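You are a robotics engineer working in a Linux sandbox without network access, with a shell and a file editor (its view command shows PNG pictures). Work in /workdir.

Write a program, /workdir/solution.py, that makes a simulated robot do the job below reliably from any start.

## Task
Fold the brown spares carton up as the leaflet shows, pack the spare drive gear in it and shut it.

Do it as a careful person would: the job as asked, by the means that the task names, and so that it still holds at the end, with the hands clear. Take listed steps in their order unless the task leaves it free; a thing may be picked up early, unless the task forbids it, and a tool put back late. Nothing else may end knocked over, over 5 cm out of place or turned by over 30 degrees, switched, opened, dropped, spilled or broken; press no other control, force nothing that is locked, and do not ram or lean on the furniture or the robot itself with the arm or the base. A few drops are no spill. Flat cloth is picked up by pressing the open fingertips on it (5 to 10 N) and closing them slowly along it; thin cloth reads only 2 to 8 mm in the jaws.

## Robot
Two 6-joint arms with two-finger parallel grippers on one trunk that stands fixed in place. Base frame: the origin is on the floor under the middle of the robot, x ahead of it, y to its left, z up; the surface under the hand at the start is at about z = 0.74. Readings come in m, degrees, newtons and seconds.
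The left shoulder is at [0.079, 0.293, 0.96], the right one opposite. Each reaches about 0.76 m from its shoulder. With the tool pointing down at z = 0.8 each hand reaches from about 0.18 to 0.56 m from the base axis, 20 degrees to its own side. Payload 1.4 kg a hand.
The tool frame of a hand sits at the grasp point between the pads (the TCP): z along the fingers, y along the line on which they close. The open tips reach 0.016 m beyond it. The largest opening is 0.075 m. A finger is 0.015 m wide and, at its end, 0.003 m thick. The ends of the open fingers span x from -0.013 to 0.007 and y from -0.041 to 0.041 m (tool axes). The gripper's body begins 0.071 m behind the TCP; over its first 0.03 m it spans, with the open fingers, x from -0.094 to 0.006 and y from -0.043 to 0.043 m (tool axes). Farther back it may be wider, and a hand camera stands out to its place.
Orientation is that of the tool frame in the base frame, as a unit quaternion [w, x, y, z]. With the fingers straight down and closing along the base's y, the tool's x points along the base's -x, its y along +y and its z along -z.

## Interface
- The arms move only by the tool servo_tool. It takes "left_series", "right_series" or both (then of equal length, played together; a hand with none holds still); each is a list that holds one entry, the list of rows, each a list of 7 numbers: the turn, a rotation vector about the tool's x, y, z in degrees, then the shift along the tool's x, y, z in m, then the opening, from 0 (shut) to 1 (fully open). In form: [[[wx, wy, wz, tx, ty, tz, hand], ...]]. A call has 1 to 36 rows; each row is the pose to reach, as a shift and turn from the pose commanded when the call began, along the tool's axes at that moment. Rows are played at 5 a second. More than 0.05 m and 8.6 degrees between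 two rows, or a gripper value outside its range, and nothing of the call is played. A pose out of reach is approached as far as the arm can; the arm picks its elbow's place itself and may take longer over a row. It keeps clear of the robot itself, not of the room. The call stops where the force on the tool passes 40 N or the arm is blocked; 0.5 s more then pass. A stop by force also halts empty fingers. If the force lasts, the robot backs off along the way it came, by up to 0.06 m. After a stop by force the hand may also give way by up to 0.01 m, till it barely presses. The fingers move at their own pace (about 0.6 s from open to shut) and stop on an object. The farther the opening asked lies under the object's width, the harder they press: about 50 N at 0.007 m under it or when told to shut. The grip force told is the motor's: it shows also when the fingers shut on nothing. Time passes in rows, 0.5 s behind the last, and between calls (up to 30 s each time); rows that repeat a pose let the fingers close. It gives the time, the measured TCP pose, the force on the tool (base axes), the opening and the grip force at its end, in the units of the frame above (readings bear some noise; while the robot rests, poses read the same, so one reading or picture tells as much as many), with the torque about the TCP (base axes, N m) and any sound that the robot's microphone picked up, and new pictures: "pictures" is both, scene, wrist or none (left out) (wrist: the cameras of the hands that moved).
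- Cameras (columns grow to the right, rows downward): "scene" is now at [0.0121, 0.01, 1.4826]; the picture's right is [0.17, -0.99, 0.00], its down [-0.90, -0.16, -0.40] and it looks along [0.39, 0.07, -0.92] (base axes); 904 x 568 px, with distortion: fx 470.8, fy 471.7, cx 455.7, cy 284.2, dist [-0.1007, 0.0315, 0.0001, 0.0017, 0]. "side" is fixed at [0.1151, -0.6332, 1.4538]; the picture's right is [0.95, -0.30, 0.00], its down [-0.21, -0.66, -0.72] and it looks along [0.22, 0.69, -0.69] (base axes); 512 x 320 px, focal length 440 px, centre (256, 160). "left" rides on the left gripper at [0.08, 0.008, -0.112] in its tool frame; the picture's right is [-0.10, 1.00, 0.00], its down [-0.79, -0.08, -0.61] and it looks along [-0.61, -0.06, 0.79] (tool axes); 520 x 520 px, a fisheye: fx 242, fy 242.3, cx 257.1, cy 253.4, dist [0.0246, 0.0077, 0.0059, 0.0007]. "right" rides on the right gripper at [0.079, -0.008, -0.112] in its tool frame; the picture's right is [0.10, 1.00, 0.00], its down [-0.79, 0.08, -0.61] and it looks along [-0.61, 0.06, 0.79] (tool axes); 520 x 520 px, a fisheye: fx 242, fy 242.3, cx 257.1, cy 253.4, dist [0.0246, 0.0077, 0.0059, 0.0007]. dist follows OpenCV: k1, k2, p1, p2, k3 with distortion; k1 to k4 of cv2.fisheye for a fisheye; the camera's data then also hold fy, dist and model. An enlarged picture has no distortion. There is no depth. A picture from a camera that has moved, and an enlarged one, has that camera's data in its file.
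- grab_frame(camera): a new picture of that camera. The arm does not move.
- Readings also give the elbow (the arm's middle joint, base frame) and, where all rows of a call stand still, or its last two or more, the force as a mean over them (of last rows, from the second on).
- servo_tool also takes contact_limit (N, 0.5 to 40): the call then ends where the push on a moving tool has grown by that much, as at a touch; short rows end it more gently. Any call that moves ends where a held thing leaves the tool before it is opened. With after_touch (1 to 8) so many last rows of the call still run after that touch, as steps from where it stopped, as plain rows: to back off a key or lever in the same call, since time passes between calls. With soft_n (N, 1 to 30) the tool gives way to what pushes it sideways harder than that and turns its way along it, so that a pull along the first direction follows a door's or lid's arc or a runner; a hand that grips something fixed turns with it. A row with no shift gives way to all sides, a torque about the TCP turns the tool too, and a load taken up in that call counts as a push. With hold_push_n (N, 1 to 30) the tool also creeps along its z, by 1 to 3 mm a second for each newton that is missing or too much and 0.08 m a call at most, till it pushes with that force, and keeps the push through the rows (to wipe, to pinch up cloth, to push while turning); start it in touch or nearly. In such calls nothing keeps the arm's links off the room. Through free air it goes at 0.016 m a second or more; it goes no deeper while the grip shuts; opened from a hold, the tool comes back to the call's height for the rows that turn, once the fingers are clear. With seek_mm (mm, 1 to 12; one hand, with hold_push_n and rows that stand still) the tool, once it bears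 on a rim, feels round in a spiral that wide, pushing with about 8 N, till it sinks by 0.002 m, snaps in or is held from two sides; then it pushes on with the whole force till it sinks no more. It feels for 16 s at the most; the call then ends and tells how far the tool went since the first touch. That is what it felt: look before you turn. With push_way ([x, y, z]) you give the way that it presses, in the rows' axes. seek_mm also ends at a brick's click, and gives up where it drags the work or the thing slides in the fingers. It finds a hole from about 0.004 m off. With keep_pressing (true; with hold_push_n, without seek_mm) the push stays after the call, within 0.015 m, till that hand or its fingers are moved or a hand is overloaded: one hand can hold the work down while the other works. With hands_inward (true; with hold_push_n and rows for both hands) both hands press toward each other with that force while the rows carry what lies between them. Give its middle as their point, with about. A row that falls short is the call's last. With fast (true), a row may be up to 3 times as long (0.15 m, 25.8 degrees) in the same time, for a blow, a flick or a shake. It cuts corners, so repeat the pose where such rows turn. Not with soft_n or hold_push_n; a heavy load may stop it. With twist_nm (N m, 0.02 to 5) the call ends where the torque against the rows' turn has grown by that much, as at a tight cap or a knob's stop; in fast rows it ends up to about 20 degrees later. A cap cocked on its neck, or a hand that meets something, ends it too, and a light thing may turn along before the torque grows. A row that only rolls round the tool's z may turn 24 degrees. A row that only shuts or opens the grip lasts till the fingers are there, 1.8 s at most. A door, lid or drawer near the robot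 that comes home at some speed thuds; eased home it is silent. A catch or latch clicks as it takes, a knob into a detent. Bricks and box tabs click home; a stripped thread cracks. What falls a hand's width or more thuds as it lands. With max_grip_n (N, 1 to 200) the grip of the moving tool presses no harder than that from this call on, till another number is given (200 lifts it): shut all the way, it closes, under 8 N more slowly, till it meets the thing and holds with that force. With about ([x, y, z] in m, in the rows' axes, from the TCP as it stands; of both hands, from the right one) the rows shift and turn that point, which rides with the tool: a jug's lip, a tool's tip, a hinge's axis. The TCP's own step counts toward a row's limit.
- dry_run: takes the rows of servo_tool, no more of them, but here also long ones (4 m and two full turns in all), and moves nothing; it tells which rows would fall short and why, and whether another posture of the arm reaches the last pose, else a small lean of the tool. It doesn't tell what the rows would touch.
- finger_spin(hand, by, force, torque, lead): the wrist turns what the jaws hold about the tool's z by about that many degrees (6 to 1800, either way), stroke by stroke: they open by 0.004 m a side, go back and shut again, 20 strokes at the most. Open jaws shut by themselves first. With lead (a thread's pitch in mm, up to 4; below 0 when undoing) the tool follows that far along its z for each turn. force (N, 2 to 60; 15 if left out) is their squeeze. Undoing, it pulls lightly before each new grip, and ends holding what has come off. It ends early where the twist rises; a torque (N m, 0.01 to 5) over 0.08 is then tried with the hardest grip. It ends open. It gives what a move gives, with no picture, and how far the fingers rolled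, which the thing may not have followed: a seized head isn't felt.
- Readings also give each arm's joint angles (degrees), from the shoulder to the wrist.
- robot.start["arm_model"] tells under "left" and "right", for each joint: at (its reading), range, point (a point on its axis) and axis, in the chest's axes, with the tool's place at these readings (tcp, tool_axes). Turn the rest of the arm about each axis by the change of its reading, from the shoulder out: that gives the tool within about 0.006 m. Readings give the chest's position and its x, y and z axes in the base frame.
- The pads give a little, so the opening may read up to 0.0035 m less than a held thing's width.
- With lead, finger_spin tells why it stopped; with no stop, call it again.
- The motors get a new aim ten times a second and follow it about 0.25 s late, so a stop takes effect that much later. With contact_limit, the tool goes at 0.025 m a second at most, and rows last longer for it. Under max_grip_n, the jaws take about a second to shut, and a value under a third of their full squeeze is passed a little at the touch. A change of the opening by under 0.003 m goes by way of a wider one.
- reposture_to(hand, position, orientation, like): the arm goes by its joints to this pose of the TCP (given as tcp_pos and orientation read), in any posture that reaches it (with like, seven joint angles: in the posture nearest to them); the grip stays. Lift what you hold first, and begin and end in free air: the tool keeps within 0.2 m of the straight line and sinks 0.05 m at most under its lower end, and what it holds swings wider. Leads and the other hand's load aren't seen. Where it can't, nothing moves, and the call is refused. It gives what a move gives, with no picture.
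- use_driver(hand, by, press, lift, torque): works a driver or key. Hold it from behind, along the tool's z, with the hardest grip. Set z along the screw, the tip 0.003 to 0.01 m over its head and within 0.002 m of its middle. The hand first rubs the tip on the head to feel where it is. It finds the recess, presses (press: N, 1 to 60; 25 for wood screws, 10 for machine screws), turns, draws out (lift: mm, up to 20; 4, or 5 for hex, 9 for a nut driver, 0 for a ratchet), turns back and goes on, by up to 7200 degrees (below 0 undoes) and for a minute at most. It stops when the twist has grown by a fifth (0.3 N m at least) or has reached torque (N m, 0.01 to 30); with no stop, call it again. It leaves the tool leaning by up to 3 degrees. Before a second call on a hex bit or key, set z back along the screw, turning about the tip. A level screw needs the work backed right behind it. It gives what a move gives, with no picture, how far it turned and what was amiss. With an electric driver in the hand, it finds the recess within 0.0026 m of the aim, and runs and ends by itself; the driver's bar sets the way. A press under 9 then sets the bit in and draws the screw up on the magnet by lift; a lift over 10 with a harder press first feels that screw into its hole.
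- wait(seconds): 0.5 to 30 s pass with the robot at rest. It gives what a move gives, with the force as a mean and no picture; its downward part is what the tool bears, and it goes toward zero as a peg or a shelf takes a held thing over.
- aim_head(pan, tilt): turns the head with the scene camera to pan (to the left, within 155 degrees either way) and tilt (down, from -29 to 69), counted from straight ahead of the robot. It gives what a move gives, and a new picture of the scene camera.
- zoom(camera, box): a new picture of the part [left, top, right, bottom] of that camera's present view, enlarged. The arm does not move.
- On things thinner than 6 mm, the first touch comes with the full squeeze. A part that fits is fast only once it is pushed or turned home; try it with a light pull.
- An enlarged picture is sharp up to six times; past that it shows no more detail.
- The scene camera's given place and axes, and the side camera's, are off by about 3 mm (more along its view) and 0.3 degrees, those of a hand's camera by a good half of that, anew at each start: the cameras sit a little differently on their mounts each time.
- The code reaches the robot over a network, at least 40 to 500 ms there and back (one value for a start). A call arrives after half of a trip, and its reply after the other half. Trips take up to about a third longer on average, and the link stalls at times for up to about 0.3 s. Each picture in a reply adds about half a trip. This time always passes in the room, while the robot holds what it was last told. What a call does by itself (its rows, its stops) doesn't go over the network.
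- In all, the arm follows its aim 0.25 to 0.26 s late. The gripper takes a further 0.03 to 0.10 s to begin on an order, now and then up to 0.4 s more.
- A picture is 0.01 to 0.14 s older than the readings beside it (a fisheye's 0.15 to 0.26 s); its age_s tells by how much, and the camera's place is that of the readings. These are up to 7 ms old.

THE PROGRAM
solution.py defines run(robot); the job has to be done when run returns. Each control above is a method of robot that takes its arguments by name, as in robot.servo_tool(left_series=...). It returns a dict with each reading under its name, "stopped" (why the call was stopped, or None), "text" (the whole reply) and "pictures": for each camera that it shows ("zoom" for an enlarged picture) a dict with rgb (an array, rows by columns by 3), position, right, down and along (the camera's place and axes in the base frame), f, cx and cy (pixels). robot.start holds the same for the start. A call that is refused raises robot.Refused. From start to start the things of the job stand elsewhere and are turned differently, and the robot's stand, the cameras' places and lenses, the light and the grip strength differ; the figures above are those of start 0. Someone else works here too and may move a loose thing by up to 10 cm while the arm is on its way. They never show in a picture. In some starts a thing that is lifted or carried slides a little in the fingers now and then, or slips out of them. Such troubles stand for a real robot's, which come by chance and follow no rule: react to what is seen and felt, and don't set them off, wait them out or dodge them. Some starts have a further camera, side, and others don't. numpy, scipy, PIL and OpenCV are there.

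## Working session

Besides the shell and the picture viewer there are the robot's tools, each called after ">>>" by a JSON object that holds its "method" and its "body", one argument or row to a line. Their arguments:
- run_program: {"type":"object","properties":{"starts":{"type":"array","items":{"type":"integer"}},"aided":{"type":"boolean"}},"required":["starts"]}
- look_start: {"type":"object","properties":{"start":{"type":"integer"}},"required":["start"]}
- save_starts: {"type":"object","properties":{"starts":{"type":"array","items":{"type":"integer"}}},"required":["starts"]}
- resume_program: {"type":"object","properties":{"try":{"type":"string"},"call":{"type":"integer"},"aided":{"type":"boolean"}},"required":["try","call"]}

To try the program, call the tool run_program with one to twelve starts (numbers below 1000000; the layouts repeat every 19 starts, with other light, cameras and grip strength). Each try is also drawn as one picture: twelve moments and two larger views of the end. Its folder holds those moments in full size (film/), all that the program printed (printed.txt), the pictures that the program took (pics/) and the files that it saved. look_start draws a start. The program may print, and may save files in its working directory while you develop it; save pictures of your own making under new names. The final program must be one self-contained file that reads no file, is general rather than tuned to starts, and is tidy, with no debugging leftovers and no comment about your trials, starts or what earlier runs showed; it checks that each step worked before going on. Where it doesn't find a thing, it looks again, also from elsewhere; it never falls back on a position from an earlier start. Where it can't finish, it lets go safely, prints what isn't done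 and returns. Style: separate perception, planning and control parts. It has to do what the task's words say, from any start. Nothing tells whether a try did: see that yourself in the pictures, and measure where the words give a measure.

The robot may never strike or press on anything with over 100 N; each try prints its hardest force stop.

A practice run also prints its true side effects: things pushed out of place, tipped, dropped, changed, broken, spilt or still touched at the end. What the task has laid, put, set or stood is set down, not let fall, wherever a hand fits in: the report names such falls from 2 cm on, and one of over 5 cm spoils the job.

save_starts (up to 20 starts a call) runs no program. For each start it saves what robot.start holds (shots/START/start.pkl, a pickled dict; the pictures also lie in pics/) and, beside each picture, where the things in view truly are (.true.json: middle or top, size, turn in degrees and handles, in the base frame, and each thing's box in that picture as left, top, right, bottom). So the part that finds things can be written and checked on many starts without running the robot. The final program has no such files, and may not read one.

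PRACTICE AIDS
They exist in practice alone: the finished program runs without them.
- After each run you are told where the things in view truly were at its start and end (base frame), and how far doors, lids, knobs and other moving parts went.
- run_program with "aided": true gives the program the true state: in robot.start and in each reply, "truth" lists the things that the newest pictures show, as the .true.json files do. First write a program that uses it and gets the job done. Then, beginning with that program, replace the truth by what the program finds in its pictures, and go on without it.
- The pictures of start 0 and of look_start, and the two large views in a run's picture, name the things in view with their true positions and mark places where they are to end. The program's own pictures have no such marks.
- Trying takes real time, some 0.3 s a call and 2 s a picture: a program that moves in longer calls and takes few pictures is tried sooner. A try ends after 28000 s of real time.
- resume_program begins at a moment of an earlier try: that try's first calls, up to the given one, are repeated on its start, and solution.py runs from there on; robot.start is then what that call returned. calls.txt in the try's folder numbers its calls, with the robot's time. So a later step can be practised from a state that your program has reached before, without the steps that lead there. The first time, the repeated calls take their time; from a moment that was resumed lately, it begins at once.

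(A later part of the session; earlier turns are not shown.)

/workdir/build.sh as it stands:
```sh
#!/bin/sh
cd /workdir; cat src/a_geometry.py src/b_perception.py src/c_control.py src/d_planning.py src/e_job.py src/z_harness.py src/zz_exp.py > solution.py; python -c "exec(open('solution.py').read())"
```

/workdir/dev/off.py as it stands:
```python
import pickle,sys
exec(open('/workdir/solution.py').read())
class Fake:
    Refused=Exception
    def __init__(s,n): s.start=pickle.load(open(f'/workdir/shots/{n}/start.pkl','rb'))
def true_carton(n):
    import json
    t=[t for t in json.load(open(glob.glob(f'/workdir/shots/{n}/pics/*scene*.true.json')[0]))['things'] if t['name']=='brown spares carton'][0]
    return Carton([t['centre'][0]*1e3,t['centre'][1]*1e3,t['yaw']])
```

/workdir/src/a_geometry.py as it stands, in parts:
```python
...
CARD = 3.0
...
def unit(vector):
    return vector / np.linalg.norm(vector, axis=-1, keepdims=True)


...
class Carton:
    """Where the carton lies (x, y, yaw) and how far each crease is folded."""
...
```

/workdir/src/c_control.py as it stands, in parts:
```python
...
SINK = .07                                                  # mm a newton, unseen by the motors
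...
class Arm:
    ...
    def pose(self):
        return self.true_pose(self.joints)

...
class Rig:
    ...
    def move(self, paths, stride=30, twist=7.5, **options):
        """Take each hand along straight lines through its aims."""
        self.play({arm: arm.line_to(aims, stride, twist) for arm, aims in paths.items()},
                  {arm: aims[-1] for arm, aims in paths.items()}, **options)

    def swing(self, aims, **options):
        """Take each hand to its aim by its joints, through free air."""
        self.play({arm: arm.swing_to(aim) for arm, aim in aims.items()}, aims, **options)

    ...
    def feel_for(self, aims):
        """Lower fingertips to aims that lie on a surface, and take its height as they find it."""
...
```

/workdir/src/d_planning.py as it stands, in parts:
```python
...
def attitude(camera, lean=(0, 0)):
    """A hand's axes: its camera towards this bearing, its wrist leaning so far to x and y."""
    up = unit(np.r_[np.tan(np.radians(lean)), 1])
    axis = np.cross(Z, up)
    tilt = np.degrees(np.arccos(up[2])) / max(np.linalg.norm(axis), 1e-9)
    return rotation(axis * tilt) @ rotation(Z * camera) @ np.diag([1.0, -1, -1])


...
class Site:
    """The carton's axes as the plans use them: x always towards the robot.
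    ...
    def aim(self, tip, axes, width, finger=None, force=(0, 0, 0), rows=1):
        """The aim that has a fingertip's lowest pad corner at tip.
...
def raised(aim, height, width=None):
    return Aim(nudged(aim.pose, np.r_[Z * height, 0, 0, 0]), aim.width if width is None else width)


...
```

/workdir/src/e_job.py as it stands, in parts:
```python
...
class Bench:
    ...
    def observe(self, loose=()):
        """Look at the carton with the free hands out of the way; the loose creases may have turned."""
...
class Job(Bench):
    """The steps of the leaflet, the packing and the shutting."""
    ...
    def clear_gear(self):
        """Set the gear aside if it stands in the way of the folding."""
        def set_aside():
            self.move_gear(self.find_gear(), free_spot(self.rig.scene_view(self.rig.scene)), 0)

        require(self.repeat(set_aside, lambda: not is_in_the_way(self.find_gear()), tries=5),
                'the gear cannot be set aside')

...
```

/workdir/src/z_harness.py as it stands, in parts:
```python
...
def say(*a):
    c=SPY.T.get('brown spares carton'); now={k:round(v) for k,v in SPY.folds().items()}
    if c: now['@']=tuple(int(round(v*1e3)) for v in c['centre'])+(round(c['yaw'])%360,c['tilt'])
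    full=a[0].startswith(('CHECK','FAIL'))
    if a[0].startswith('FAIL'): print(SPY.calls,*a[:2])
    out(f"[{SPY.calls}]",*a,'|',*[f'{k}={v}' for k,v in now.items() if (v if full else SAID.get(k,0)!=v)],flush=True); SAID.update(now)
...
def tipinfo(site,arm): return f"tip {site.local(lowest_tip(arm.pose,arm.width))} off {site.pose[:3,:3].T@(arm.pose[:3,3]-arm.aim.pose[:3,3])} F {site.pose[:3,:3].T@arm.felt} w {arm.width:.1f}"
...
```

```bash
cd /workdir; ls runs | tail -30; cat runs/049_start4/trace.txt | cut -c1-260 | head -60; echo; cat runs/049_start16/trace.txt | cut -c1-260 | head -70
```

```text
029_start8
030_start13
031_start13
031_start8
032_start13
033_start13
034_start13
035_start13
036_start13
037_start13
038_start13
039_start13
039_start8
040_start13
040_start8
041_start8
042_start8
043_start8
044_start8
045_start8
046_start8
048_start1
049_start0
049_start11
049_start13
049_start15
049_start16
049_start18
049_start3
049_start4
[8] moved? [-0.  0.  0.] | @=(289, -92, 741, 165, 0)
[8] misses [1.9 4.9 6.9 4.2 6.5] |
[8] calibrated 5 [287.  -91.5 165.2] |
[10] seen [286.1 -90.8 165.3] 0.65  |
[11] CHECKPOINT after finding the blank call 11 t 22.2 | @=(289, -92, 741, 165, 0)
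[15] gear near [234.  157.5] [239.  158.5] 111 0 gear [236. 158. 759.] t0 |
[17] gripped 29.4 [-2.6  1.6 -0.2] gear [236. 158. 759.] t0 |
[18] carried 29.4 [3.3 0.5 6.2] gear [487. 316. 759.] t1 |
[19] set gear [486. 316. 759.] t0 |
[21] seen [286.2 -90.8 165.3] 0.65  |
[26] moved? [ 0.8 -0.5 -0. ] |
[28] touch left 2.8 10.0 |
[29] touch right -2.0 5.6 | @=(288, -92, 742, 165, 0)
[35] seen [ 282.8 -102.4  165.3] 0.65  | @=(285, -104, 741, 165, 0)
[39] moved? [ 0.7 -0.8  0. ] |
[41] touch left -0.3 4.3 | @=(285, -104, 742, 165, 0)
[41] touch right 0.8 7.2 |
[47] seen [ 276.3 -110.6  167.3] 0.64  | @=(279, -112, 742, 167, 0)
[51] moved? [ 0.7 -0.5  0. ] |
[53] touch left 0.3 6.5 | @=(279, -112, 741, 167, 0)
[54] touch right -0.8 5.3 | @=(278, -112, 742, 167, 0)
[60] seen [ 273.1 -121.4  167.2] 0.63  | @=(275, -123, 741, 167, 0)
[64] moved? [ 0.6 -0.8  0. ] |
[66] touch left -0.6 4.2 | @=(275, -123, 742, 167, 0)
[66] touch right 1.1 7.6 |
[72] seen [ 271.  -132.5  168.4] 0.63  | @=(273, -134, 741, 169, 0)
[76] moved? [ 0.7 -0.6 -0. ] |
[78] touch left 0.5 3.3 | @=(273, -134, 742, 169, 0)
[78] touch right -0.5 3.3 |
[84] seen [ 268.6 -144.7  168.7] 0.63  | @=(271, -146, 742, 169, 0)
[88] moved? [ 0.5 -0.7  0. ] |
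[90] touch left 1.9 7.7 |
[90] touch right 0.3 3.7 |
[96] seen [ 265.7 -155.5  170.1] 0.63  | @=(268, -157, 742, 170, 0)
[100] moved? [ 0.6 -0.5  0. ] |
[102] touch right -0.4 3.1 |
[103] touch left -1.6 7.6 |
[109] seen [ 263.5 -166.7  170.1] 0.62  | @=(266, -168, 741, 170, 0)
[109] FAILED Trouble('the carton does not slide into place') ['run:1968', 'arrange:1567', 'bring_to:1563', 'require:34'] | @=(266, -168, 741, 170, 0)

[8] moved? [ 0.   0.1 -0. ] | @=(395, -248, 741, 28, 0)
[8] misses [3.1 3.3 1.4 1.  1.5] |
[8] calibrated 5 [ 399.8 -247.9   28.1] |
[10] seen [ 399.7 -246.    28.1] 0.99  |
[11] CHECKPOINT after finding the blank call 11 t 22.4 | @=(395, -248, 741, 28, 0)
[15] gear near [256.5  42. ] [259.5  48. ] 127 0 gear [250.  44. 759.] t0 |
[17] gripped 29.4 [-2.5  0.7  2.3] gear [250.  44. 759.] t0 |
[18] carried 29.4 [-2.3 -0.1  4.9] gear [478. 320. 759.] t0 |
[19] set gear [478. 320. 759.] t0 |
[21] seen [ 399.7 -246.    28.1] 0.99  |
[26] moved? [ 0.1 -2.4  0. ] |
[28] touch right 2.0 3.9 |
[28] touch left 0.6 6.8 |
[34] seen [ 390.2 -228.5   27.7] 1.0  | @=(385, -230, 742, 28, 0)
[38] moved? [ 0.3 -2.5 -0. ] |
[40] touch left -0.7 3.7 |
[41] touch right -0.3 7.6 |
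[47] seen [ 382.2 -213.9   27.4] 0.99  | @=(377, -216, 741, 28, 0)
[51] moved? [ 0.4 -2.4 -0. ] |
[53] touch left 0.7 5.8 |
[54] touch right -0.1 4.4 |
[60] seen [ 376.1 -203.    27.4] 0.98  | @=(371, -205, 742, 28, 0)
[64] moved? [ 0.5 -2.3 -0. ] |
[66] touch left -0.2 5.1 |
[67] touch right -0.1 7.8 |
[73] seen [ 370.1 -193.3   27.2] 0.96  | @=(365, -195, 742, 27, 0)
[77] moved? [ 0.4 -2.1 -0. ] |
[79] touch right 0.2 5.8 |
[80] touch left -0.1 6.8 |
[86] seen [ 363.6 -181.7   27. ] 0.92  | @=(358, -183, 742, 27, 0)
[90] moved? [ 0.3 -1.8 -0. ] |
[92] touch right -0.6 4.2 |
[92] touch left -0.3 5.0 |
[96] seen [296.   -5.5   3.2] 0.73  | FL=1 @=(291, -4, 742, 3, 0)
[105] moved? [ 1.1  0.3 -0. ] |
[105] misses [2.  1.4 3.2 2.2 0.9 1.6 1.7 3.  1.5 2.3 1.7 1.6 1.  0.9 2.9 1.9] |
[105] calibrated 11 [302.6  -7.2   2.2] |
[107] seen [301.9  -7.3   2.3] 0.73  |
[108] CHECKPOINT after laying the blank ready call 108 t 184.7 | FL=1 @=(291, -4, 742, 3, 0)
[111] touch right 2.6 6.5 |
[113] shut 58.5 60.0 [-0.4  1.4 24.4] | @=(295, -4, 741, 4, 0)
[114] tilted 51.0 [ 1.4  0.2 20.2] | RS=34 @=(293, -4, 741, 3, 0)
[117] seen [295.8  -6.8   1.8] 0.71 RS~11 | RS=12 @=(286, -4, 742, 3, 0)
[120] touch right 0.1 5.3 |
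[122] shut 56.1 59.0 [-2.3 -0.5 23.2] | @=(288, -4, 741, 3, 0)
[123] tilted 51.0 [ 2.5 -0.7 18.4] | RS=48
[126] seen [294.1  -6.8   1.9] 0.71 RS~19 | RS=23 @=(284, -4, 742, 3, 0)
[131] bent tip [-52.2 -32.4  20.9] off [-5.9  0.7  2. ] F [-2.5  1.4 11.7] w 40.8 | RFE=-7 RBE=-7 RS=139 @=(284, -4, 741, 3, 0)
[136] seen [294.6  -7.8   1.7] 0.71 RS~82 RFE~0 RBE~-1 | RFE=-1 RBE=-1 RS=82 @=(284, -5, 742, 3, 0)
[137] CHECKPOINT after raising the far side call 137 t 260.9 | RFE=-1 RBE=-1 RS=82 FL=1 @=(284, -5, 742, 3, 0)
[141] moved? [ 0.9  0.1 -0. ] |
[143] touch left 0.1 6.9 |
[144] touch right -2.4 10.7 |
[148] seen [361.2  -0.2  -0.2] 1.0  | LBE=1 FW=1 FL=0 @=(350, 4, 742, 1, 0)
[151] touch right 2.8 10.8 |
[153] shut 59.7 60.0 [-0.8 -0.2 26.4] | @=(346, 4, 741, 1, 0)
[154] tilted 50.1 [-0.6  0.3 18. ] | LS=12 @=(348, 4, 741, 1, 0)
[157] seen [362.7  -1.2   0.2] 0.84 LS~14 | FW=0 @=(353, 3, 741, 1, 0)
[160] touch right -0.4 4.0 |
[162] shut 60.3 58.5 [ 0.   0.2 26.5] | @=(349, 3, 741, 1, 0)
[163] tilted 52.8 [-2.3  0.8 18.6] | LS=44
[166] seen [363.4  -2.1   0.5] 0.84 LS~22 | LS=21 @=(353, 2, 742, 2, 0)
[171] bent tip [ 48.7 -35.3  22.1] off [ 3.  -2.4  3.4] F [ 4.4  0.7 18.3] w 39.6 | LFE=-11 LBE=-11 LS=141 @=(354, 2, 741, 2, 0)
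[176] seen [363.9  -3.    0.7] 0.9 LS~85 LFE~-8 LBE~-9 | LFE=-9 LBE=-9 LS=85 @=(354, 1, 741, 2, 0)
[177] CHECKPOINT after raising the near side call 177 t 352.9 | LFE=-9 RFE=-1 LBE=-9 RBE=-1 LS=85 RS=82 @=(354, 1, 741, 2, 0)
[181] moved? [ 1.2  0.2 -0. ] |
[183] touch left 0.0 3.4 |
[184] touch right -2.4 6.3 |
[188] seen [338.9   0.1  -0. ] 0.89  | FW=1 @=(329, 4, 742, 1, 0)
[192] clamped tip [ -80.8 -113.1   31.3] off [-0.2 -1.8 -1.2] F [0.2 0.2 0.5] w 2.7 | RFE=0 RS=88
```

```bash
cd /workdir; cat dev/t29.py; cat dev/lg.py; cat dev/sim.py; cat dev/t28.py; ls runs/049_start4 runs/049_start4/pics | head -60
```

```text
exec(open('/workdir/dev/sim.py').read())
for n,place in ((4,(286,-91,165.3)),(4,(268,-145,168.7)),(16,(399.7,-246,28.1)),(16,(370,-193,27.2)),(16,(363.6,-181.7,27)),(3,(375,-249,142)),(15,(251,-80,161)),(0,(260,-2,208)),(18,(304,-43,147)),(11,(333,-169,186))):
    job=fake_job(place); arms={-1:job.front,1:job.back}
    pl,ed,st=slide_plan(job.carton.place,np.array([300,0,90+90*job.site.near]),arms,GRIP_EDGES)
    print(n,place,len(pl),pl[-1],ed,{e:(s[0],s[-1]) for e,s in st.items()})
import pickle,sys,numpy as np
np.set_printoptions(precision=1,suppress=True,linewidth=200)
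K=np.array([250,330,330,20,14,10])*1e3
L=pickle.load(open(sys.argv[1]+'/log.pkl','rb'))
for i,(n,mv,c,j,J,f,t) in enumerate(L):
    if n==sys.argv[2] and mv and int(sys.argv[3])<=i//2<=int(sys.argv[4]):
        tau=np.radians(c-j)*K; print(i//2,'q',j,'d',c-j,'wrench',np.linalg.solve(J.T,tau)*[1,1,1,1e-3,1e-3,1e-3]*[1,1,1,10,10,10],'felt',f,t*10)
exec(open('/workdir/dev/off.py').read()); exec(open('/workdir/dev/guard.py').read())
EXTRA=np.array([-1.2,-2.7,-3.,2.5,9.4,23.5,-17.5,0.,8.])
def fplay(self,rows,aims,**kw):
    tr={a:a.playable(t) for a,t in rows.items()}; n=max(map(len,tr.values())); worst=(999,); body=999; far=0; mg=(99,)
    for i in range(n):
        J={a:(tr[a][min(i,len(tr[a])-1)][0],tr[a][min(i,len(tr[a])-1)][2]) if a in tr else (a.commanded,a.aim.width) for a in self.arms}
        worst=min(worst,gap(self.left,*J[self.left],self.right,*J[self.right],EXTRA,True))
        for a in tr:
            S=spheres(a,*J[a]); S=S[S[:,4]<5]; body=min(body,(S[:,0]-S[:,3]).min()); far=max(far,(S[:,0]+S[:,3]-np.maximum(S[:,2]-TABLE,0)*.25).max())
            m=np.minimum(J[a][0]-a.limits[:,0],a.limits[:,1]-J[a][0]); m[2]=min(m[2],J[a][0][2]-25); mg=min(mg,(m.min(),a.name[0]+str(m.argmin()+1)))
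    for a in tr: a.commanded=a.joints=tr[a][-1][0]; a.width=max(2.5,tr[a][-1][2])
    for a,aim in aims.items(): a.aim=aim
    fr=[f for f in traceback.extract_stack() if f.name not in('fplay','move','swing','<module>','pl','park')][-1]
    flag='!!' if worst[0]<20 or body<165 or mg[0]<8 else '  '
    if flag=='!!' or VERB: print(f'{flag} {fr.name}:{fr.lineno} rows {n} gap {worst[0]:.0f}{worst[1:]} body {body:.0f} far {far:.0f} margin {mg[0]:.0f} {mg[1]}')
VERB=True
Rig.play=fplay
Rig.feel_for=lambda self,aims:self.move({a:[m] for a,m in aims.items()})
def say(*a): pass
class SPY:
    folds=staticmethod(lambda:{"FW":90})
class Rob(Fake):
    def __getattr__(s,k): return lambda **kw:None
def fake_job(place,n=13):
    job=Job(Rob(n)); job.carton=Carton(place)
    for a in job.rig.arms: a.aim=parking(a); a.commanded=a.joints=a.joints_for(a.aim)
    return job
def hand_points(width,skip=0,fingers=(1,-1)):
    P=[]
    for h in np.arange(skip,87,3.):
        x0=-5.5-.93*min(h,80); th=np.interp(h,(0,27,73,87),(3,8,26,26))
        xs=np.linspace(x0,6.5,int((6.5-x0)/4)+2); ts=np.linspace(0,th,int(th/4)+2)
        for s in fingers:
            P+=[(x,s*(width/2+t),TIP-h) for x in xs for t in (0,th)]+[(x,s*(width/2+t),TIP-h) for x in (x0,6.5) for t in ts]
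    P+=[(x,y,z) for x in np.arange(-94,7,5) for y in np.arange(-43,44,4.3) for z in (-71,)]+[(x,y,z) for x in (-94,6) for y in np.arange(-43,44,4.3) for z in (-80,-90,-101)]
    P+=[(x,y,z) for x in np.arange(-94,7,5) for y in (-43,43) for z in (-80,-90,-101)]+[(x,y,z) for x in (20,35,50,65,80,95) for y in (-20,0,20) for z in (-98,-130) if x>60 or y==0]
    return np.array(P)
def card_gap(carton,aim,skip=10,names=None,fingers=(1,-1)):
    P=carried(aim.pose,hand_points(aim.width,skip,fingers)); out={}
    for name,pose in carton.panel_poses().items():
        if names and name not in names: continue
        q=carried(np.linalg.inv(pose),P); st,_,_,n=sides_of(PANELS[name].outline)
        a=(q[:,:2]@n.T-(st*n).sum(1)).max(1); b=np.abs(q[:,2]-1.5)-1.5
        out[name]=np.where((a>0)&(b>0),np.hypot(a,b),np.maximum(a,b)).min()
    return out
def worst(d): k=min(d,key=d.get); return round(d[k],1),k
def folded(place,**k):
    c=Carton(place)
    for n,v in k.items(): c.folds[KEY[n]]=v
    return c
def arms_gap(job,wa,W,ha,Hd):
    jw,jh=W.joints_for(wa),Hd.joints_for(ha)
    if W.margin(jw)<0 or Hd.margin(jh)<0: return -99
    return gap(W,jw,wa.width,Hd,jh,ha.width,EXTRA)
Job.observe=lambda self,loose=(),arms=None:self.park(arms)
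def _ff(self,aims): self.move({a:[m] for a,m in aims.items()}); return {a:a.felt[2]-4 for a in aims}
Rig.feel_for=_ff
exec(open('/workdir/dev/sim.py').read())
def tipinfo(*a): pass
def gear_truth(): pass
def seen_folds(*a): pass
VERB=len(sys.argv)>1
Rig.look_closely=Rig.hand_view=Rig.wait=Rig.look=Rig.scene_view=lambda *a:None
G=[np.array([391,116.])]
Job.find_gear=lambda s:(s.rig.park(),G[0])[1]; search_gear=lambda *a,**k:G[0]; free_spot=lambda v:np.array([490,310.])
Job.is_gear_inside=lambda s:True; Job.has_moved=lambda s:False
Job.observe=lambda self,loose=():self.rig.park([self.back] if self.holding_tray else None)
_mg=Job.move_gear
def mg(s,spot,goal,floor): _mg(s,spot,goal,floor); G[0]=goal
Job.move_gear=mg
def say(*a):
    if a[0]=='TROUBLE': print(*a)
def pl(self,rows,aims,**kw):
    fplay(self,rows,aims,**kw)
    f=[f.name for f in traceback.extract_stack()]
    for a in rows:
        if aims[a].width==0: a.width=29 if 'move_gear' in f else 2.5 if 'clamp' in f else 9
    if 'roll_front_wall' in f and 'hold' in f: self.clicks+=1
Rig.play=pl
for yaw in (178,2):
  G[0]=np.array([391,116.]); job=fake_job([300,0,yaw]); job.clear_gear()
  for name,step in job.steps()[2:]:
    print(yaw,name); step()
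runs/049_start4:
calls.txt
film
film.png
log.pkl
pics
printed.txt
solution.py
trace.txt
view010.pkl
view021.pkl
view033.pkl
view035.pkl
view045.pkl
view047.pkl
view058.pkl
view060.pkl
view070.pkl
view072.pkl
view082.pkl
view084.pkl
view094.pkl
view096.pkl
view107.pkl
view109.pkl

runs/049_start4/pics:
000_left.json
000_left.png
000_right.json
000_right.png
000_scene.json
000_scene.png
000_side.json
000_side.png
002_scene.json
002_scene.png
003_scene.json
003_scene.png
004_left.json
004_left.png
004_right.json
004_right.png
005_left.json
005_left.png
005_right.json
005_right.png
010_scene.json
010_scene.png
012_zoom.json
012_zoom.png
014_scene.json
014_scene.png
015_scene.json
015_scene.png
017_left.json
017_left.png
025_zoom.json
025_zoom.png
026_scene.json
```

```bash
cd /workdir; for s in 0 3 11 13 15 18; do echo "== $s"; awk '/laying the blank ready/{exit} {print}' runs/049_start$s/trace.txt | grep -v "gear\|moved?\|misses" | cut -c1-200; done; python dev/t29.py
```

```text
== 0
[7] calibrated 5 [262.3  -2.1 208. ] |
[9] seen [262.1  -2.2 208. ] 0.74  |
[10] CHECKPOINT after finding the blank call 10 t 21.3 | @=(260, -2, 741, 208, 0)
[17] touch left 1.1 9.3 |
[17] touch right 2.5 5.1 |
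[23] seen [264.1  -2.3 205.1] 0.74  | LBE=1 @=(263, -2, 742, 205, 0)
[29] touch left 0.0 6.3 |
[29] touch right 0.1 3.1 |
[35] seen [273.   -1.7 197.6] 0.73  | LFE=1 LBE=0 @=(272, -2, 742, 198, 0)
[41] touch left 2.4 12.4 |
[42] touch right -3.4 3.6 |
[46] seen [289.4   5.8 184.4] 0.76  | WT=1 IW=1 @=(289, 5, 742, 185, 0)
[52] touch right 0.2 6.7 |
[53] touch left -2.5 7.1 |
[57] seen [298.2   1.9 180.6] 0.76  | LBE=1 RBE=1 FW=1 @=(298, 2, 742, 181, 0)
[66] calibrated 11 [298.9  -2.  179.7] |
[68] seen [298.7  -2.1 179.7] 0.77  |
== 3
[8] calibrated 5 [ 374.3 -249.9  142. ] |
[10] seen [ 374.1 -250.4  142.1] 0.98  |
[11] CHECKPOINT after finding the blank call 11 t 21.2 | @=(375, -249, 741, 142, 0)
[21] seen [ 374.1 -250.4  142.1] 0.99  |
[28] touch right 1.9 6.1 |
[29] touch left -0.5 5.7 |
[35] seen [ 380.7 -259.4  148.3] 1.0  | @=(382, -258, 742, 148, 0)
[41] touch left 0.0 5.4 |
[42] touch right -0.0 5.6 |
[46] seen [311.6 -10.1 177.4] 0.81  | @=(314, -8, 742, 178, 0)
[52] touch left -0.1 6.1 |
[53] touch right -1.7 14.1 |
[57] seen [299.3  -4.6 180.2] 0.78  | FW=1 @=(301, -3, 742, 180, 0)
[66] calibrated 11 [302.5  -2.7 179.7] |
[68] seen [300.4  -4.4 180. ] 0.78  |
== 11
[8] calibrated 5 [ 334.9 -168.4  185.6] |
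[10] seen [ 335.  -168.1  185.5] 0.93  |
[11] CHECKPOINT after finding the blank call 11 t 20.9 | @=(333, -169, 741, 186, 0)
[21] seen [ 335.  -168.   185.5] 0.93  |
[28] touch right 1.4 6.8 |
[29] touch left -1.9 8.8 |
[35] seen [313.9 -69.2 183. ] 0.85  | LBE=1 RBE=1 WT=1 @=(311, -70, 742, 183, 0)
[41] touch right -0.6 4.5 |
[42] touch left -1.7 6.0 |
[46] seen [297.8  -0.7 180.2] 0.77  | FW=1 @=(296, -1, 742, 181, 0)
[55] calibrated 11 [299.   -1.6 179.7] |
[57] seen [298.7  -2.1 179.7] 0.77  |
== 13
[8] calibrated 5 [307.8 -46.9 182.7] |
[10] seen [309.8 -47.  182.7] 0.92  |
[11] CHECKPOINT after finding the blank call 11 t 25.3 | @=(319, -48, 741, 183, 0)
[21] seen [309.8 -47.  182.7] 0.92  |
[28] touch right 2.0 7.1 |
[29] touch left -0.7 9.8 |
[33] seen [298.5  -2.9 180.1] 0.83  | LBE=1 RBE=1 FW=1 @=(309, -4, 742, 180, 0)
[42] calibrated 11 [296.6  -3.9 180.7] |
[44] seen [297.3  -4.3 180.6] 0.83  |
== 15
[8] calibrated 5 [250.  -74.5 161.1] |
[10] seen [249.  -74.4 161.1] 0.59  |
[11] CHECKPOINT after finding the blank call 11 t 25.8 | @=(251, -80, 741, 161, 0)
[18] touch left 0.7 3.5 |
[18] touch right 3.0 19.6 |
[24] seen [277.7 -34.4 168.5] 0.64  | @=(280, -40, 742, 169, 0)
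[30] touch right 4.7 14.5 |
[31] touch left -1.6 10.1 |
[35] seen [288.7 -13.  175.4] 0.71  | LBE=1 RBE=1 FW=1 @=(291, -19, 742, 176, 0)
[41] touch left 0.4 8.2 |
[42] touch right -2.2 8.1 |
[46] seen [294.1 -14.8 177.6] 0.74  | @=(296, -20, 742, 178, 0)
[55] calibrated 11 [296.9 -13.4 178.9] |
[57] seen [297.  -13.8 178.8] 0.75  |
== 18
[8] calibrated 4 [302.1 -43.2 147.5] |
[10] seen [301.2 -43.1 147.8] 0.61  |
[11] CHECKPOINT after finding the blank call 11 t 23.7 | @=(304, -43, 741, 147, 0)
[18] touch left 3.9 7.4 |
[18] touch right 1.0 9.7 |
[22] seen [300.9  -5.1 169.5] 0.6  | @=(306, -3, 742, 169, 0)
[28] touch right 1.1 6.1 |
[30] touch left -4.3 12.0 |
[34] seen [300.9  -2.5 180.2] 0.63  | LBE=1 RBE=1 FW=1 @=(305, 0, 742, 180, 0)
[43] calibrated 10 [302.3   0.6 180.2] |
[45] seen [300.8  -2.5 180.2] 0.63  |
4 (286, -91, 165.3) 5 [300.   0. 180.] ((0, -175.5), (0, 275.3)) {-1: (array([ 0.,  0., 10.]), array([ 0.,  0., 10.])), 1: (array([  0., -22.,  10.]), array([ 0.,  0., 10.]))}
4 (268, -145, 168.7) 6 [300.   0. 180.] ((50, -178.3), (-45, 275.3)) {-1: (array([  0., -12.,  10.]), array([  0., -12.,  10.])), 1: (array([  0., -12.,  10.]), array([ 0.,  0., 10.]))}
16 (399.7, -246, 28.1) 10 [300.   0.   0.] ((0, -175.5), (0, 275.3)) {-1: (array([ 0.,  0., 10.]), array([ 0.,  0., 10.])), 1: (array([ 0.,  0., 10.]), array([ 0.,  0., 10.]))}
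16 (370, -193, 27.2) 8 [300.   0.   0.] ((0, -175.5), (0, 275.3)) {-1: (array([ 0.,  0., 10.]), array([ 0.,  0., 10.])), 1: (array([  0., -12.,  10.]), array([ 0.,  0., 10.]))}
16 (363.6, -181.7, 27) 8 [300.   0.   0.] ((0, -175.5), (0, 275.3)) {-1: (array([ 0.,  0., 10.]), array([ 0.,  0., 10.])), 1: (array([  0., -12.,  10.]), array([ 0.,  0., 10.]))}
3 (375, -249, 142) 11 [300.   0. 180.] ((50, -178.3), (-45, 275.3)) {-1: (array([ 0., 20., 20.]), array([  0., -12.,  10.])), 1: (array([  0., -12.,  10.]), array([ 0.,  0., 10.]))}
15 (251, -80, 161) 5 [300.   0. 180.] ((-103, -117.3), (-103, 117.3)) {-1: (array([ 0.,  0., 10.]), array([ 0.,  0., 10.])), 1: (array([ 0.,  0., 10.]), array([ 0.,  0., 10.]))}
0 (260, -2, 208) 5 [300.   0. 180.] ((-103, -117.3), (-103, 117.3)) {-1: (array([ 0.,  0., 10.]), array([ 0.,  0., 10.])), 1: (array([ 0.,  0., 10.]), array([ 0.,  0., 10.]))}
18 (304, -43, 147) 5 [300.   0. 180.] ((-103, -117.3), (-103, 117.3)) {-1: (array([ 0., 10., 15.]), array([ 0.,  0., 10.])), 1: (array([ 0.,  0., 10.]), array([ 0.,  0., 10.]))}
11 (333, -169, 186) 6 [300.   0. 180.] ((0, -175.5), (0, 275.3)) {-1: (array([ 0.,  0., 10.]), array([ 0.,  0., 10.])), 1: (array([ 0.,  0., 10.]), array([ 0.,  0., 10.]))}
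```

```bash
cd /workdir; python dev/lg.py runs/049_start4 right 10 22; echo;  python dev/lg.py runs/049_start4 left 10 22; sed -n 20,40p runs/049_start4/calls.txt | cut -c1-200
```

```text
12 q [-20.9  20.1 126.1  53.8  82.8  -6.6] d [-0.  -0.1  0.1  0.  -0.  -0.2] wrench [-3.2  0.7  0.3 -1.8 -6.8 -0.9] felt [-1.5  1.8  0.7] [ 0.1 -0.2 -0.2]
13 q [-20.9  27.8 128.4  43.8  82.9  -6.7] d [-0.1  0.1 -0.1 -0.1 -0.1 -0.1] wrench [ 2.6 -2.1 -2.4  5.3  7.7 -0. ] felt [-0.8  0.2  2. ] [ 0.   0.8 -0.4]
14 q [-20.9  31.3 128.7  40.1  82.8  -6.8] d [-0.   0.2 -0.  -0.2  0.  -0.1] wrench [ 2.9 -1.5 -4.   5.1  9.8  0.6] felt [-0.7  0.5  1.9] [0.  0.1 0.3]
15 q [-21.   33.3 128.5  38.3  82.8  -6.7] d [ 0.1  0.1  0.1 -0.4 -0.  -0.1] wrench [-2.2  2.2 -2.5 -2.8 -3.5  0.6] felt [-2.   1.1  1. ] [-0.3 -0.1  0.3]
16 q [-21.   33.8 128.5  38.3  82.9  -6.7] d [ 0.1  0.3  0.2 -1.  -0.1 -0.1] wrench [-2.1  2.  -7.1 -0.4  0.   0.5] felt [ 2.1 -0.4  7.5] [-1.2  0.4  0.4]
17 q [  3.2  23.  132.3  21.1  74.9   5.3] d [ 0.2 -0.  -0.2  0.2  0.4 -0. ] wrench [ 5.7  2.5  2.2 -6.3 13.3  4.8] felt [ 1.4 -1.1 -0.4] [0.4 0.  0.6]
18 q [  0.7  12.5 127.5  37.2  79.6   1.3] d [-0.1 -0.2  0.1 -0.2  0.1 -0. ] wrench [ -5.9  -1.3   1.8   1.4 -15.4  -3.2] felt [-0.4 -0.2 -1.9] [-0.2 -0.4  0. ]
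19 q [-34.1   5.2 115.   57.1  89.7  11.5] d [ 0.  -0.3  0.3 -0.1  0.1  0.3] wrench [-10.9   7.8  -2.6 -18.3 -26.1  -1.8] felt [ 2.6 -1.5  0. ] [ 0.   0.  -0.1]
20 q [-23.6  18.3 123.2  49.   81.9  -8.9] d [ 0.1  0.2 -0.  -0.2 -0.1  0.1] wrench [ 4.4  0.3 -2.9  2.  10.7  2.3] felt [-0.6 -0.4  0.9] [ 0.1  0.3 -0.5]
21 q [-23.7  25.6 126.2  38.8  81.8  -9.1] d [ 0.3  0.2 -0.1 -0.1  0.   0.2] wrench [ 6.8  1.8 -2.3 -0.1 15.5  4.3] felt [0.2 0.1 1.5] [ 0.2  0.1 -0.1]
22 q [-23.5  28.9 126.6  35.   81.9  -9. ] d [ 0.1  0.1  0.  -0.2 -0.1  0.1] wrench [ 1.5  0.6 -2.9  0.8  4.6  0.8] felt [-1.   0.5  1.3] [-0.1  0.4  0.2]

10 q [-2.5 50.2 59.8 71.9 88.7 -1.5] d [-0.   0.4 -0.7  0.5 -0.1 -0.1] wrench [ 49.    2.6  10.3  -5.7 113.3  -2.1] felt [ 9.3 -0.4  0.6] [0.  0.2 0.1]
11 q [-34.7   7.3 113.6  61.5  88.7  10.9] d [ 0.  -0.2  0.1  0.  -0.1  0.1] wrench [ -5.9  -4.6  -0.6  10.2 -14.2   1. ] felt [3.1 1.5 0.6] [0.2 0.5 0.2]
12 q [32.1 32.3 99.4 47.2 79.2 19. ] d [ 0.3 -0.1  0.4 -0.4 -0.   0.4] wrench [-14.3   4.3  -3.5 -14.1 -31.3   8. ] felt [-5.3  2.9  0.6] [-0.1 -0.5 -0.8]
13 q [ 32.2  37.4 102.7  38.7  79.2  19.2] d [ 0.2  0.1  0.3 -0.4 -0.   0.2] wrench [-10.    3.   -2.9 -10.1 -22.    5.6] felt [0.  0.1 2.5] [ 0.3  0.4 -0.1]
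14 q [ 32.2  39.9 103.8  35.2  79.2  19.2] d [ 0.2  0.   0.1 -0.2 -0.   0.2] wrench [ -4.9  -0.1  -0.7  -2.  -10.6   1.9] felt [0.  0.3 0.8] [0.5 0.2 0. ]
15 q [ 32.3  40.8 103.7  34.6  79.2  19.1] d [ 0.1  0.5  0.5 -1.2 -0.   0.3] wrench [ -8.    2.8  -9.3 -11.7 -16.2   5.4] felt [ 2.6 -0.3 10.8] [ 3.1 -1.6 -0.9]
17 q [ 20.9  27.  125.9  23.8  75.6  23.5] d [-0.2 -0.  -0.  -0.1 -0.3 -0.1] wrench [ 1.4  2.8  0.2 -5.1  2.5  0.6] felt [ 2.2 -0.7 -1.4] [0.2 0.  0. ]
18 q [ 18.4  16.7 122.6  39.5  79.2  19.9] d [-0.1 -0.1 -0.1  0.3 -0.  -0.1] wrench [ 3.3  1.3  2.5 -0.5  6.9 -1.2] felt [-0.1  0.  -1.6] [-0.1 -0.7  0.2]
19 q [-35.    6.9 113.6  61.8  88.5  10.8] d [ 0.4 -0.  -0.4  0.4  0.1  0.2] wrench [10.9  0.9  7.1 -3.1 22.2 -3.9] felt [-3.2 -2.5 -1.4] [ 0.2 -0.3  0.8]
20 q [ 36.8  23.6 112.5  42.   79.7  23.9] d [-0.2  0.1  0.   0.1 -0.2 -0.2] wrench [ 1.9  1.2 -0.7 -2.1  4.4 -0.2] felt [-3.7  2.   0. ] [ 0.2  0.2 -0.5]
21 q [ 36.9  29.4 116.   32.6  79.7  24. ] d [-0.2  0.1 -0.   0.  -0.2 -0.3] wrench [ 4.9  0.1 -1.9  0.9 11.7 -1.9] felt [-0.1 -0.3  1.6] [ 0.4  0.1 -0.4]
22 q [ 36.7  32.2 116.8  29.2  79.6  23.9] d [-0.1  0.1  0.  -0.1 -0.2 -0.2] wrench [ 1.4  0.6 -2.4 -1.7  3.7 -0.2] felt [-1.4  0.   1.7] [0.2 0.2 0.1]
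20 40.4 s servo_tool
21 40.4 s zoom
22 40.6 s grab_frame
23 40.8 s grab_frame
24 43.5 s servo_tool
25 44.6 s servo_tool
26 44.7 s grab_frame
27 45.6 s servo_tool
28 46.6 s servo_tool
29 47.3 s servo_tool
30 51.4 s servo_tool
31 54.1 s servo_tool
32 56.4 s servo_tool
33 56.5 s zoom
34 56.7 s grab_frame
35 56.9 s zoom
36 57.1 s grab_frame
37 59.7 s servo_tool
38 60.9 s servo_tool
39 61.0 s grab_frame
40 61.9 s servo_tool
```

```bash
cd /workdir; cp -r src src_049; cat > src/zz_exp.py <<'EOF'
LAST=2
def exp(self):
    rig=self.rig
    self.clear_gear()
    def drag(goal,N,width,lean=0,ff=.45):
        arms={-1:self.front,1:self.back}; spots={-1:(0,-90),1:(-20,150)}
        places=np.linspace(self.carton.place,goal,4)
        def at(i,end,press,way=(0,0)):
            site=Site(Carton(places[i]))
            f=np.r_[site.pose[:2,:2].T@way*ff*press,-press]
            return site.aim((*spots[end],CARD-SINK*press),attitude(0,(lean,0)),width,None,f,2)
        def way(end): return unit(at(-1,end,0).pose[:2,3]-at(0,end,0).pose[:2,3])
        rig.swing({a:raised(at(0,e,0),70) for e,a in arms.items()})
        rig.feel_for({a:at(0,e,0) for e,a in arms.items()})
        rig.move({a:[at(0,e,N)] for e,a in arms.items()},settle=1)
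        say('pressed',*[tipinfo(self.site,a) for a in arms.values()])
        for i in range(1,4):
            rig.move({a:[at(i,e,N,way(e))] for e,a in arms.items()},stride=12,pictures='scene')
            say('step',places[i],*[tipinfo(Site(Carton(places[i])),a) for a in arms.values()])
        rig.move({a:[at(-1,e,N/2),at(-1,e,0),raised(at(-1,e,0),60)] for e,a in arms.items()})
        self.carton.place=places[-1]
        self.observe()
    drag(np.array([300,0,180.]),6,0)
    drag(np.array([360,0,180.]),6,30)
    drag(np.array([330,-80,170.]),6,0,-12)
    drag(np.array([300,0,180.]),10,0,10)
Job.arrange=exp
EOF
./build.sh
```

```text
(no output)
```

>>> {"method": "resume_program", "body": {
  "try": "049_start4",
  "call": 11,
  "aided": true
}}

```text
start 4: the program ran to its end; ended at 104 s after 57 calls; force stops 0; side effects: none; picture: runs/050_start4/film.png
truly, at the start (base frame, m): brown spares carton middle [0.289, -0.092, 0.741], turned 165.0 degrees; spare drive gear middle [0.236, 0.158, 0.759], turned -142.0 degrees; brown spares carton inside top [0.288, -0.094, 0.743], turned 165.0 degrees; brown spares carton back wall middle [0.266, -0.178, 0.741], turned to -0.0 degrees (shut 90.0, open 0.0); brown spares carton left back ear middle [0.367, -0.203, 0.741], turned to 0.0 degrees (shut 90.0, open 0.0); brown spares carton left side middle [0.389, -0.118, 0.741], turned to -0.0 degrees (shut 90.0, open 0.0); brown spares carton lid middle [0.245, -0.26, 0.741], turned to -0.0 degrees (shut 90.0, open 0.0); brown spares carton left lid wing middle [0.334, -0.285, 0.741], turned to 0.0 degrees (shut 90.0, open 0.0); brown spares carton right back ear middle [0.166, -0.151, 0.741], turned to 0.0 degrees (shut 90.0, open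 0.0); brown spares carton right front ear middle [0.21, 0.019, 0.741], turned to -0.0 degrees (shut 90.0, open 0.0); brown spares carton inner wall middle [0.326, 0.054, 0.741], turned to -0.0 degrees (shut 90.0, open 0.0); brown spares carton right side middle [0.188, -0.066, 0.741], turned to -0.0 degrees (shut 90.0, open 0.0); brown spares carton wall top middle [0.319, 0.024, 0.741], turned to -0.0 degrees (shut 90.0, open 0.0); brown spares carton front wall middle [0.311, -0.006, 0.741], turned to -0.0 degrees (shut 90.0, open 0.0); brown spares carton left front ear middle [0.411, -0.033, 0.741], turned to -0.0 degrees (shut 90.0, open 0.0); brown spares carton right lid wing middle [0.155, -0.239, 0.741], turned to 0.0 degrees (shut 90.0, open 0.0)
truly, at the end (base frame, m): brown spares carton middle [0.306, -0.014, 0.742], turned 177.0 degrees; spare drive gear middle [0.486, 0.316, 0.759], turned -75.0 degrees; brown spares carton inside top [0.306, -0.015, 0.743], turned 177.0 degrees; brown spares carton lid flap middle [0.294, -0.266, 0.742], turned to 0.4 degrees (shut 90.0, open 0.0); brown spares carton lid middle [0.298, -0.187, 0.741], turned to 0.0 degrees (shut 90.0, open 0.0); brown spares carton right lid wing middle [0.206, -0.185, 0.742], turned to 0.5 degrees (shut 90.0, open 0.0); brown spares carton left lid wing middle [0.389, -0.194, 0.742], turned to 0.2 degrees (shut 90.0, open 0.0); brown spares carton inner wall middle [0.314, 0.137, 0.742], turned to 0.0 degrees (shut 90.0, open 0.0); brown spares carton back wall middle [0.302, -0.103, 0.742], turned to -0.0 degrees (shut 90.0, open 0.0); brown spares carton wall top middle [0.312, 0.106, 0.742], turned to 0.4 degrees (shut 90.0, open 0.0); brown spares carton right back ear middle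 [0.198, -0.096, 0.742], turned to 0.0 degrees (shut 90.0, open 0.0); brown spares carton left back ear middle [0.406, -0.106, 0.742], turned to 0.0 degrees (shut 90.0, open 0.0); brown spares carton right front ear middle [0.207, 0.079, 0.742], turned to 0.1 degrees (shut 90.0, open 0.0); brown spares carton front wall middle [0.311, 0.076, 0.742], turned to 0.0 degrees (shut 90.0, open 0.0); notepad middle [0.635, -0.57, 0.744], turned -86.0 degrees; brown spares carton left front ear middle [0.414, 0.069, 0.742], turned to 0.1 degrees (shut 90.0, open 0.0)
truly, parts that move: brown spares carton back wall turns from 90 (shut) to 0 (open) degrees: -0 at the start, -0.1 to -0 on the way, -0 at the end; brown spares carton left back ear turns from 90 (shut) to 0 (open) degrees: 0 at the start, 0 to 0 on the way, 0 at the end; brown spares carton left side turns from 90 (shut) to 0 (open) degrees: -0 at the start, -0 to 0.1 on the way, 0.1 at the end; brown spares carton lid turns from 90 (shut) to 0 (open) degrees: -0 at the start, -0 to 0.1 on the way, 0 at the end; brown spares carton left lid wing turns from 90 (shut) to 0 (open) degrees: 0 at the start, 0 to 0.2 on the way, 0.2 at the end; brown spares carton right back ear turns from 90 (shut) to 0 (open) degrees: 0 at the start, 0 to 0 on the way, 0 at the end; brown spares carton right front ear turns from 90 (shut) to 0 (open) degrees: -0 at the start, -0 to 0.1 on the way, 0.1 at the end; brown spares carton inner wall turns from 90 (shut) to 0 (open) degrees: -0 at the start, -0 to -0 on the way, 0 at the end
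resumed /workdir/state/22.2_0.266_-0.434.pkl [ 0.  -0.1  0.2 -0.3  0.3  0.  -0.2]
end 68 103.5
```

```bash
cd /workdir; cat runs/050_start4/trace.txt | cut -c1-330
```

```text
[15] gear near [234.  157.5] [239.  158.5] 111 0 gear [236. 158. 759.] t0 | @=(289, -92, 741, 165, 0)
[17] gripped 29.4 [-2.1  0.9 -0.6] gear [236. 158. 759.] t0 |
[18] carried 29.4 [ 0.2 -0.4  4.2] gear [486. 316. 759.] t1 |
[19] set gear [486. 316. 759.] t0 |
[21] seen [286.2 -90.8 165.3] 0.65  |
[25] touch left 3.1 9.6 |
[26] touch right -2.3 12.0 |
[27] pressed tip [  4.3 -89.3   2.6] off [-0.7 -1.3 -0. ] F [-2.6  1.2  8.3] w 0.0 tip [-24.5 151.5   3.3] off [ 0.4 -0.5  0.7] F [0.4 0.  6. ] w 0.0 | @=(289, -92, 742, 165, 0)
[28] step [290.8 -60.5 170.2] tip [  0.2 -88.9   2.2] off [-4.5  2.9 -0.3] F [-3.7  5.   6.9] w 0.0 tip [-22.  149.1   3.1] off [3.  1.  0.6] F [4.2 3.4 4.7] w 0.0 | @=(293, -71, 742, 169, 0)
[29] step [295.4 -30.3 175.1] tip [  0.5 -87.6   1.7] off [-4.3  4.2 -0.8] F [-2.7  5.1  7.9] w 0.0 tip [-23.6 148.    2.7] off [ 1.4 -0.1  0.1] F [4.4 2.8 4.3] w 0.0 | @=(297, -45, 742, 173, 0)
[30] step [300.   0. 180.] tip [  1.3 -89.9   1.3] off [-3.5  2.  -1.2] F [2.4 2.7 4.3] w 0.0 tip [-16.1 149.6   2.8] off [-1.  -2.2  0.3] F [2.2 2.5 5. ] w 0.0 | @=(302, -17, 742, 178, 0)
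[33] seen [299.2 -15.8 178.1] 0.78  | @=(302, -16, 742, 178, 0)
[37] touch left -1.2 5.7 |
[37] touch right -0.5 11.2 |
[38] pressed tip [ -5.8 -73.1   2.8] off [-0.8 -0.   0.2] F [ 1.1 -0.5  6.6] w 29.9 tip [-24.9 165.8   3.1] off [ 0.  -1.2  0.6] F [-3.5 -0.7  7.3] w 29.9 |
[39] step [319.5 -10.6 178.8] tip [  4.3 -74.9   2.6] off [-0.5 -1.7  0.1] F [ 4.7 -0.6  4.6] w 29.9 tip [-24.7 165.6   2.9] off [ 0.3 -1.2  0.5] F [-0.5  0.2  4. ] w 29.9 | @=(318, -11, 742, 179, 0)
[40] step [339.7  -5.3 179.4] tip [ -4.6 -75.5   2.7] off [ 0.4 -2.2  0.4] F [ 4.7 -0.9  4. ] w 29.9 tip [-23.9 166.    2.3] off [ 1.  -0.8 -0.2] F [4.1 1.  5.1] w 29.9 | @=(335, -6, 742, 179, 0)
[41] step [360.   0. 180.] tip [ -3.3 -75.3   2.6] off [ 1.7 -2.1  0.1] F [4.4 0.2 6.6] w 29.9 tip [-15.6 165.8   2.4] off [-0.5 -1.  -0. ] F [6.6 1.8 5.2] w 29.9 | @=(351, -1, 742, 180, 0)
[44] seen [350.6  -1.8 179.7] 1.0  |
[47] touch left 2.1 7.4 |
[48] touch right -2.1 4.6 | @=(351, -1, 741, 180, 0)
[49] pressed tip [ -0.9 -88.    2.5] off [-0.9 -0.  -0.1] F [ 0.6 -1.5  6.6] w 0.0 tip [-20.5 148.4   2.7] off [-0.5  0.4  0.1] F [-4.3 -1.7  5.5] w 0.0 |
[50] step [343.7 -27.8 176.5] tip [  2.  -88.6   3. ] off [ 2.  -0.6  0.5] F [ 5.7 -4.5  4.8] w 0.0 tip [-19.1 149.1   2.5] off [ 0.8  1.  -0.1] F [-3.3 -2.6  6.7] w 0.0 | @=(343, -21, 742, 177, 0)
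[51] step [336.9 -53.9 173.2] tip [  2.2 -89.5   3.4] off [ 2.1 -1.4  0.8] F [ 4.5 -4.7  4.2] w 0.0 tip [-18.2 149.    2.6] off [1.7 0.9 0. ] F [-5.1 -2.2  5.8] w 0.0 | @=(336, -42, 742, 174, 0)
[52] step [330. -80. 170.] tip [  3.5 -91.1   3.6] off [ 3.4 -2.9  1.1] F [ 3.2 -4.8  5.4] w 0.0 tip [-18.2 150.1   3. ] off [1.7 2.  0.4] F [-3.9 -2.2  3. ] w 0.0 | @=(330, -64, 742, 171, 0)
[55] seen [329.1 -64.8 171.2] 0.94  | @=(330, -65, 742, 171, 0)
[58] touch right 3.7 21.0 |
[60] touch left -2.5 9.7 |
[61] pressed tip [  0.  -88.4   2.4] off [ 0.  -0.4  0.1] F [ 2.4 -0.7 10.6] w 0.0 tip [-19.  151.4   2.2] off [ 0.9 -0.5 -0.1] F [ 0.8  0.  10.7] w 0.0 |
[62] step [319.4 -43.2 174.1] tip [ -7.3 -87.4   1.3] off [-6.8  4.2 -0.9] F [-4.8  3.2 11.3] w 0.0 tip [-18.3 149.8   2.5] off [1.6 1.6 0.2] F [-1.5  3.6 11.8] w 0.0 | @=(325, -53, 742, 172, 0)
[63] step [309.7 -21.6 177.1] tip [ -8.5 -85.5   1.3] off [-8.   6.1 -0.9] F [-4.2  3.8  9.2] w 0.0 tip [-16.8 148.6   2.7] off [3.  0.5 0.4] F [ 0.2  5.4 12.7] w 0.0 | @=(316, -34, 742, 174, 0)
[64] step [300.   0. 180.] tip [ -7.9 -86.1   1. ] off [-7.3  5.5 -1.2] F [-1.3  2.8  8.4] w 0.0 tip [-15.3 152.    2.7] off [4.3 0.  0.3] F [ 0.3  4.5 11.5] w 0.0 | @=(307, -14, 742, 177, 0)
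[67] seen [303.5 -13.2 177. ] 0.78  | @=(306, -14, 742, 177, 0)
[68] CHECKPOINT after laying the blank ready call 68 t 103.5 | @=(306, -14, 742, 177, 0)
```

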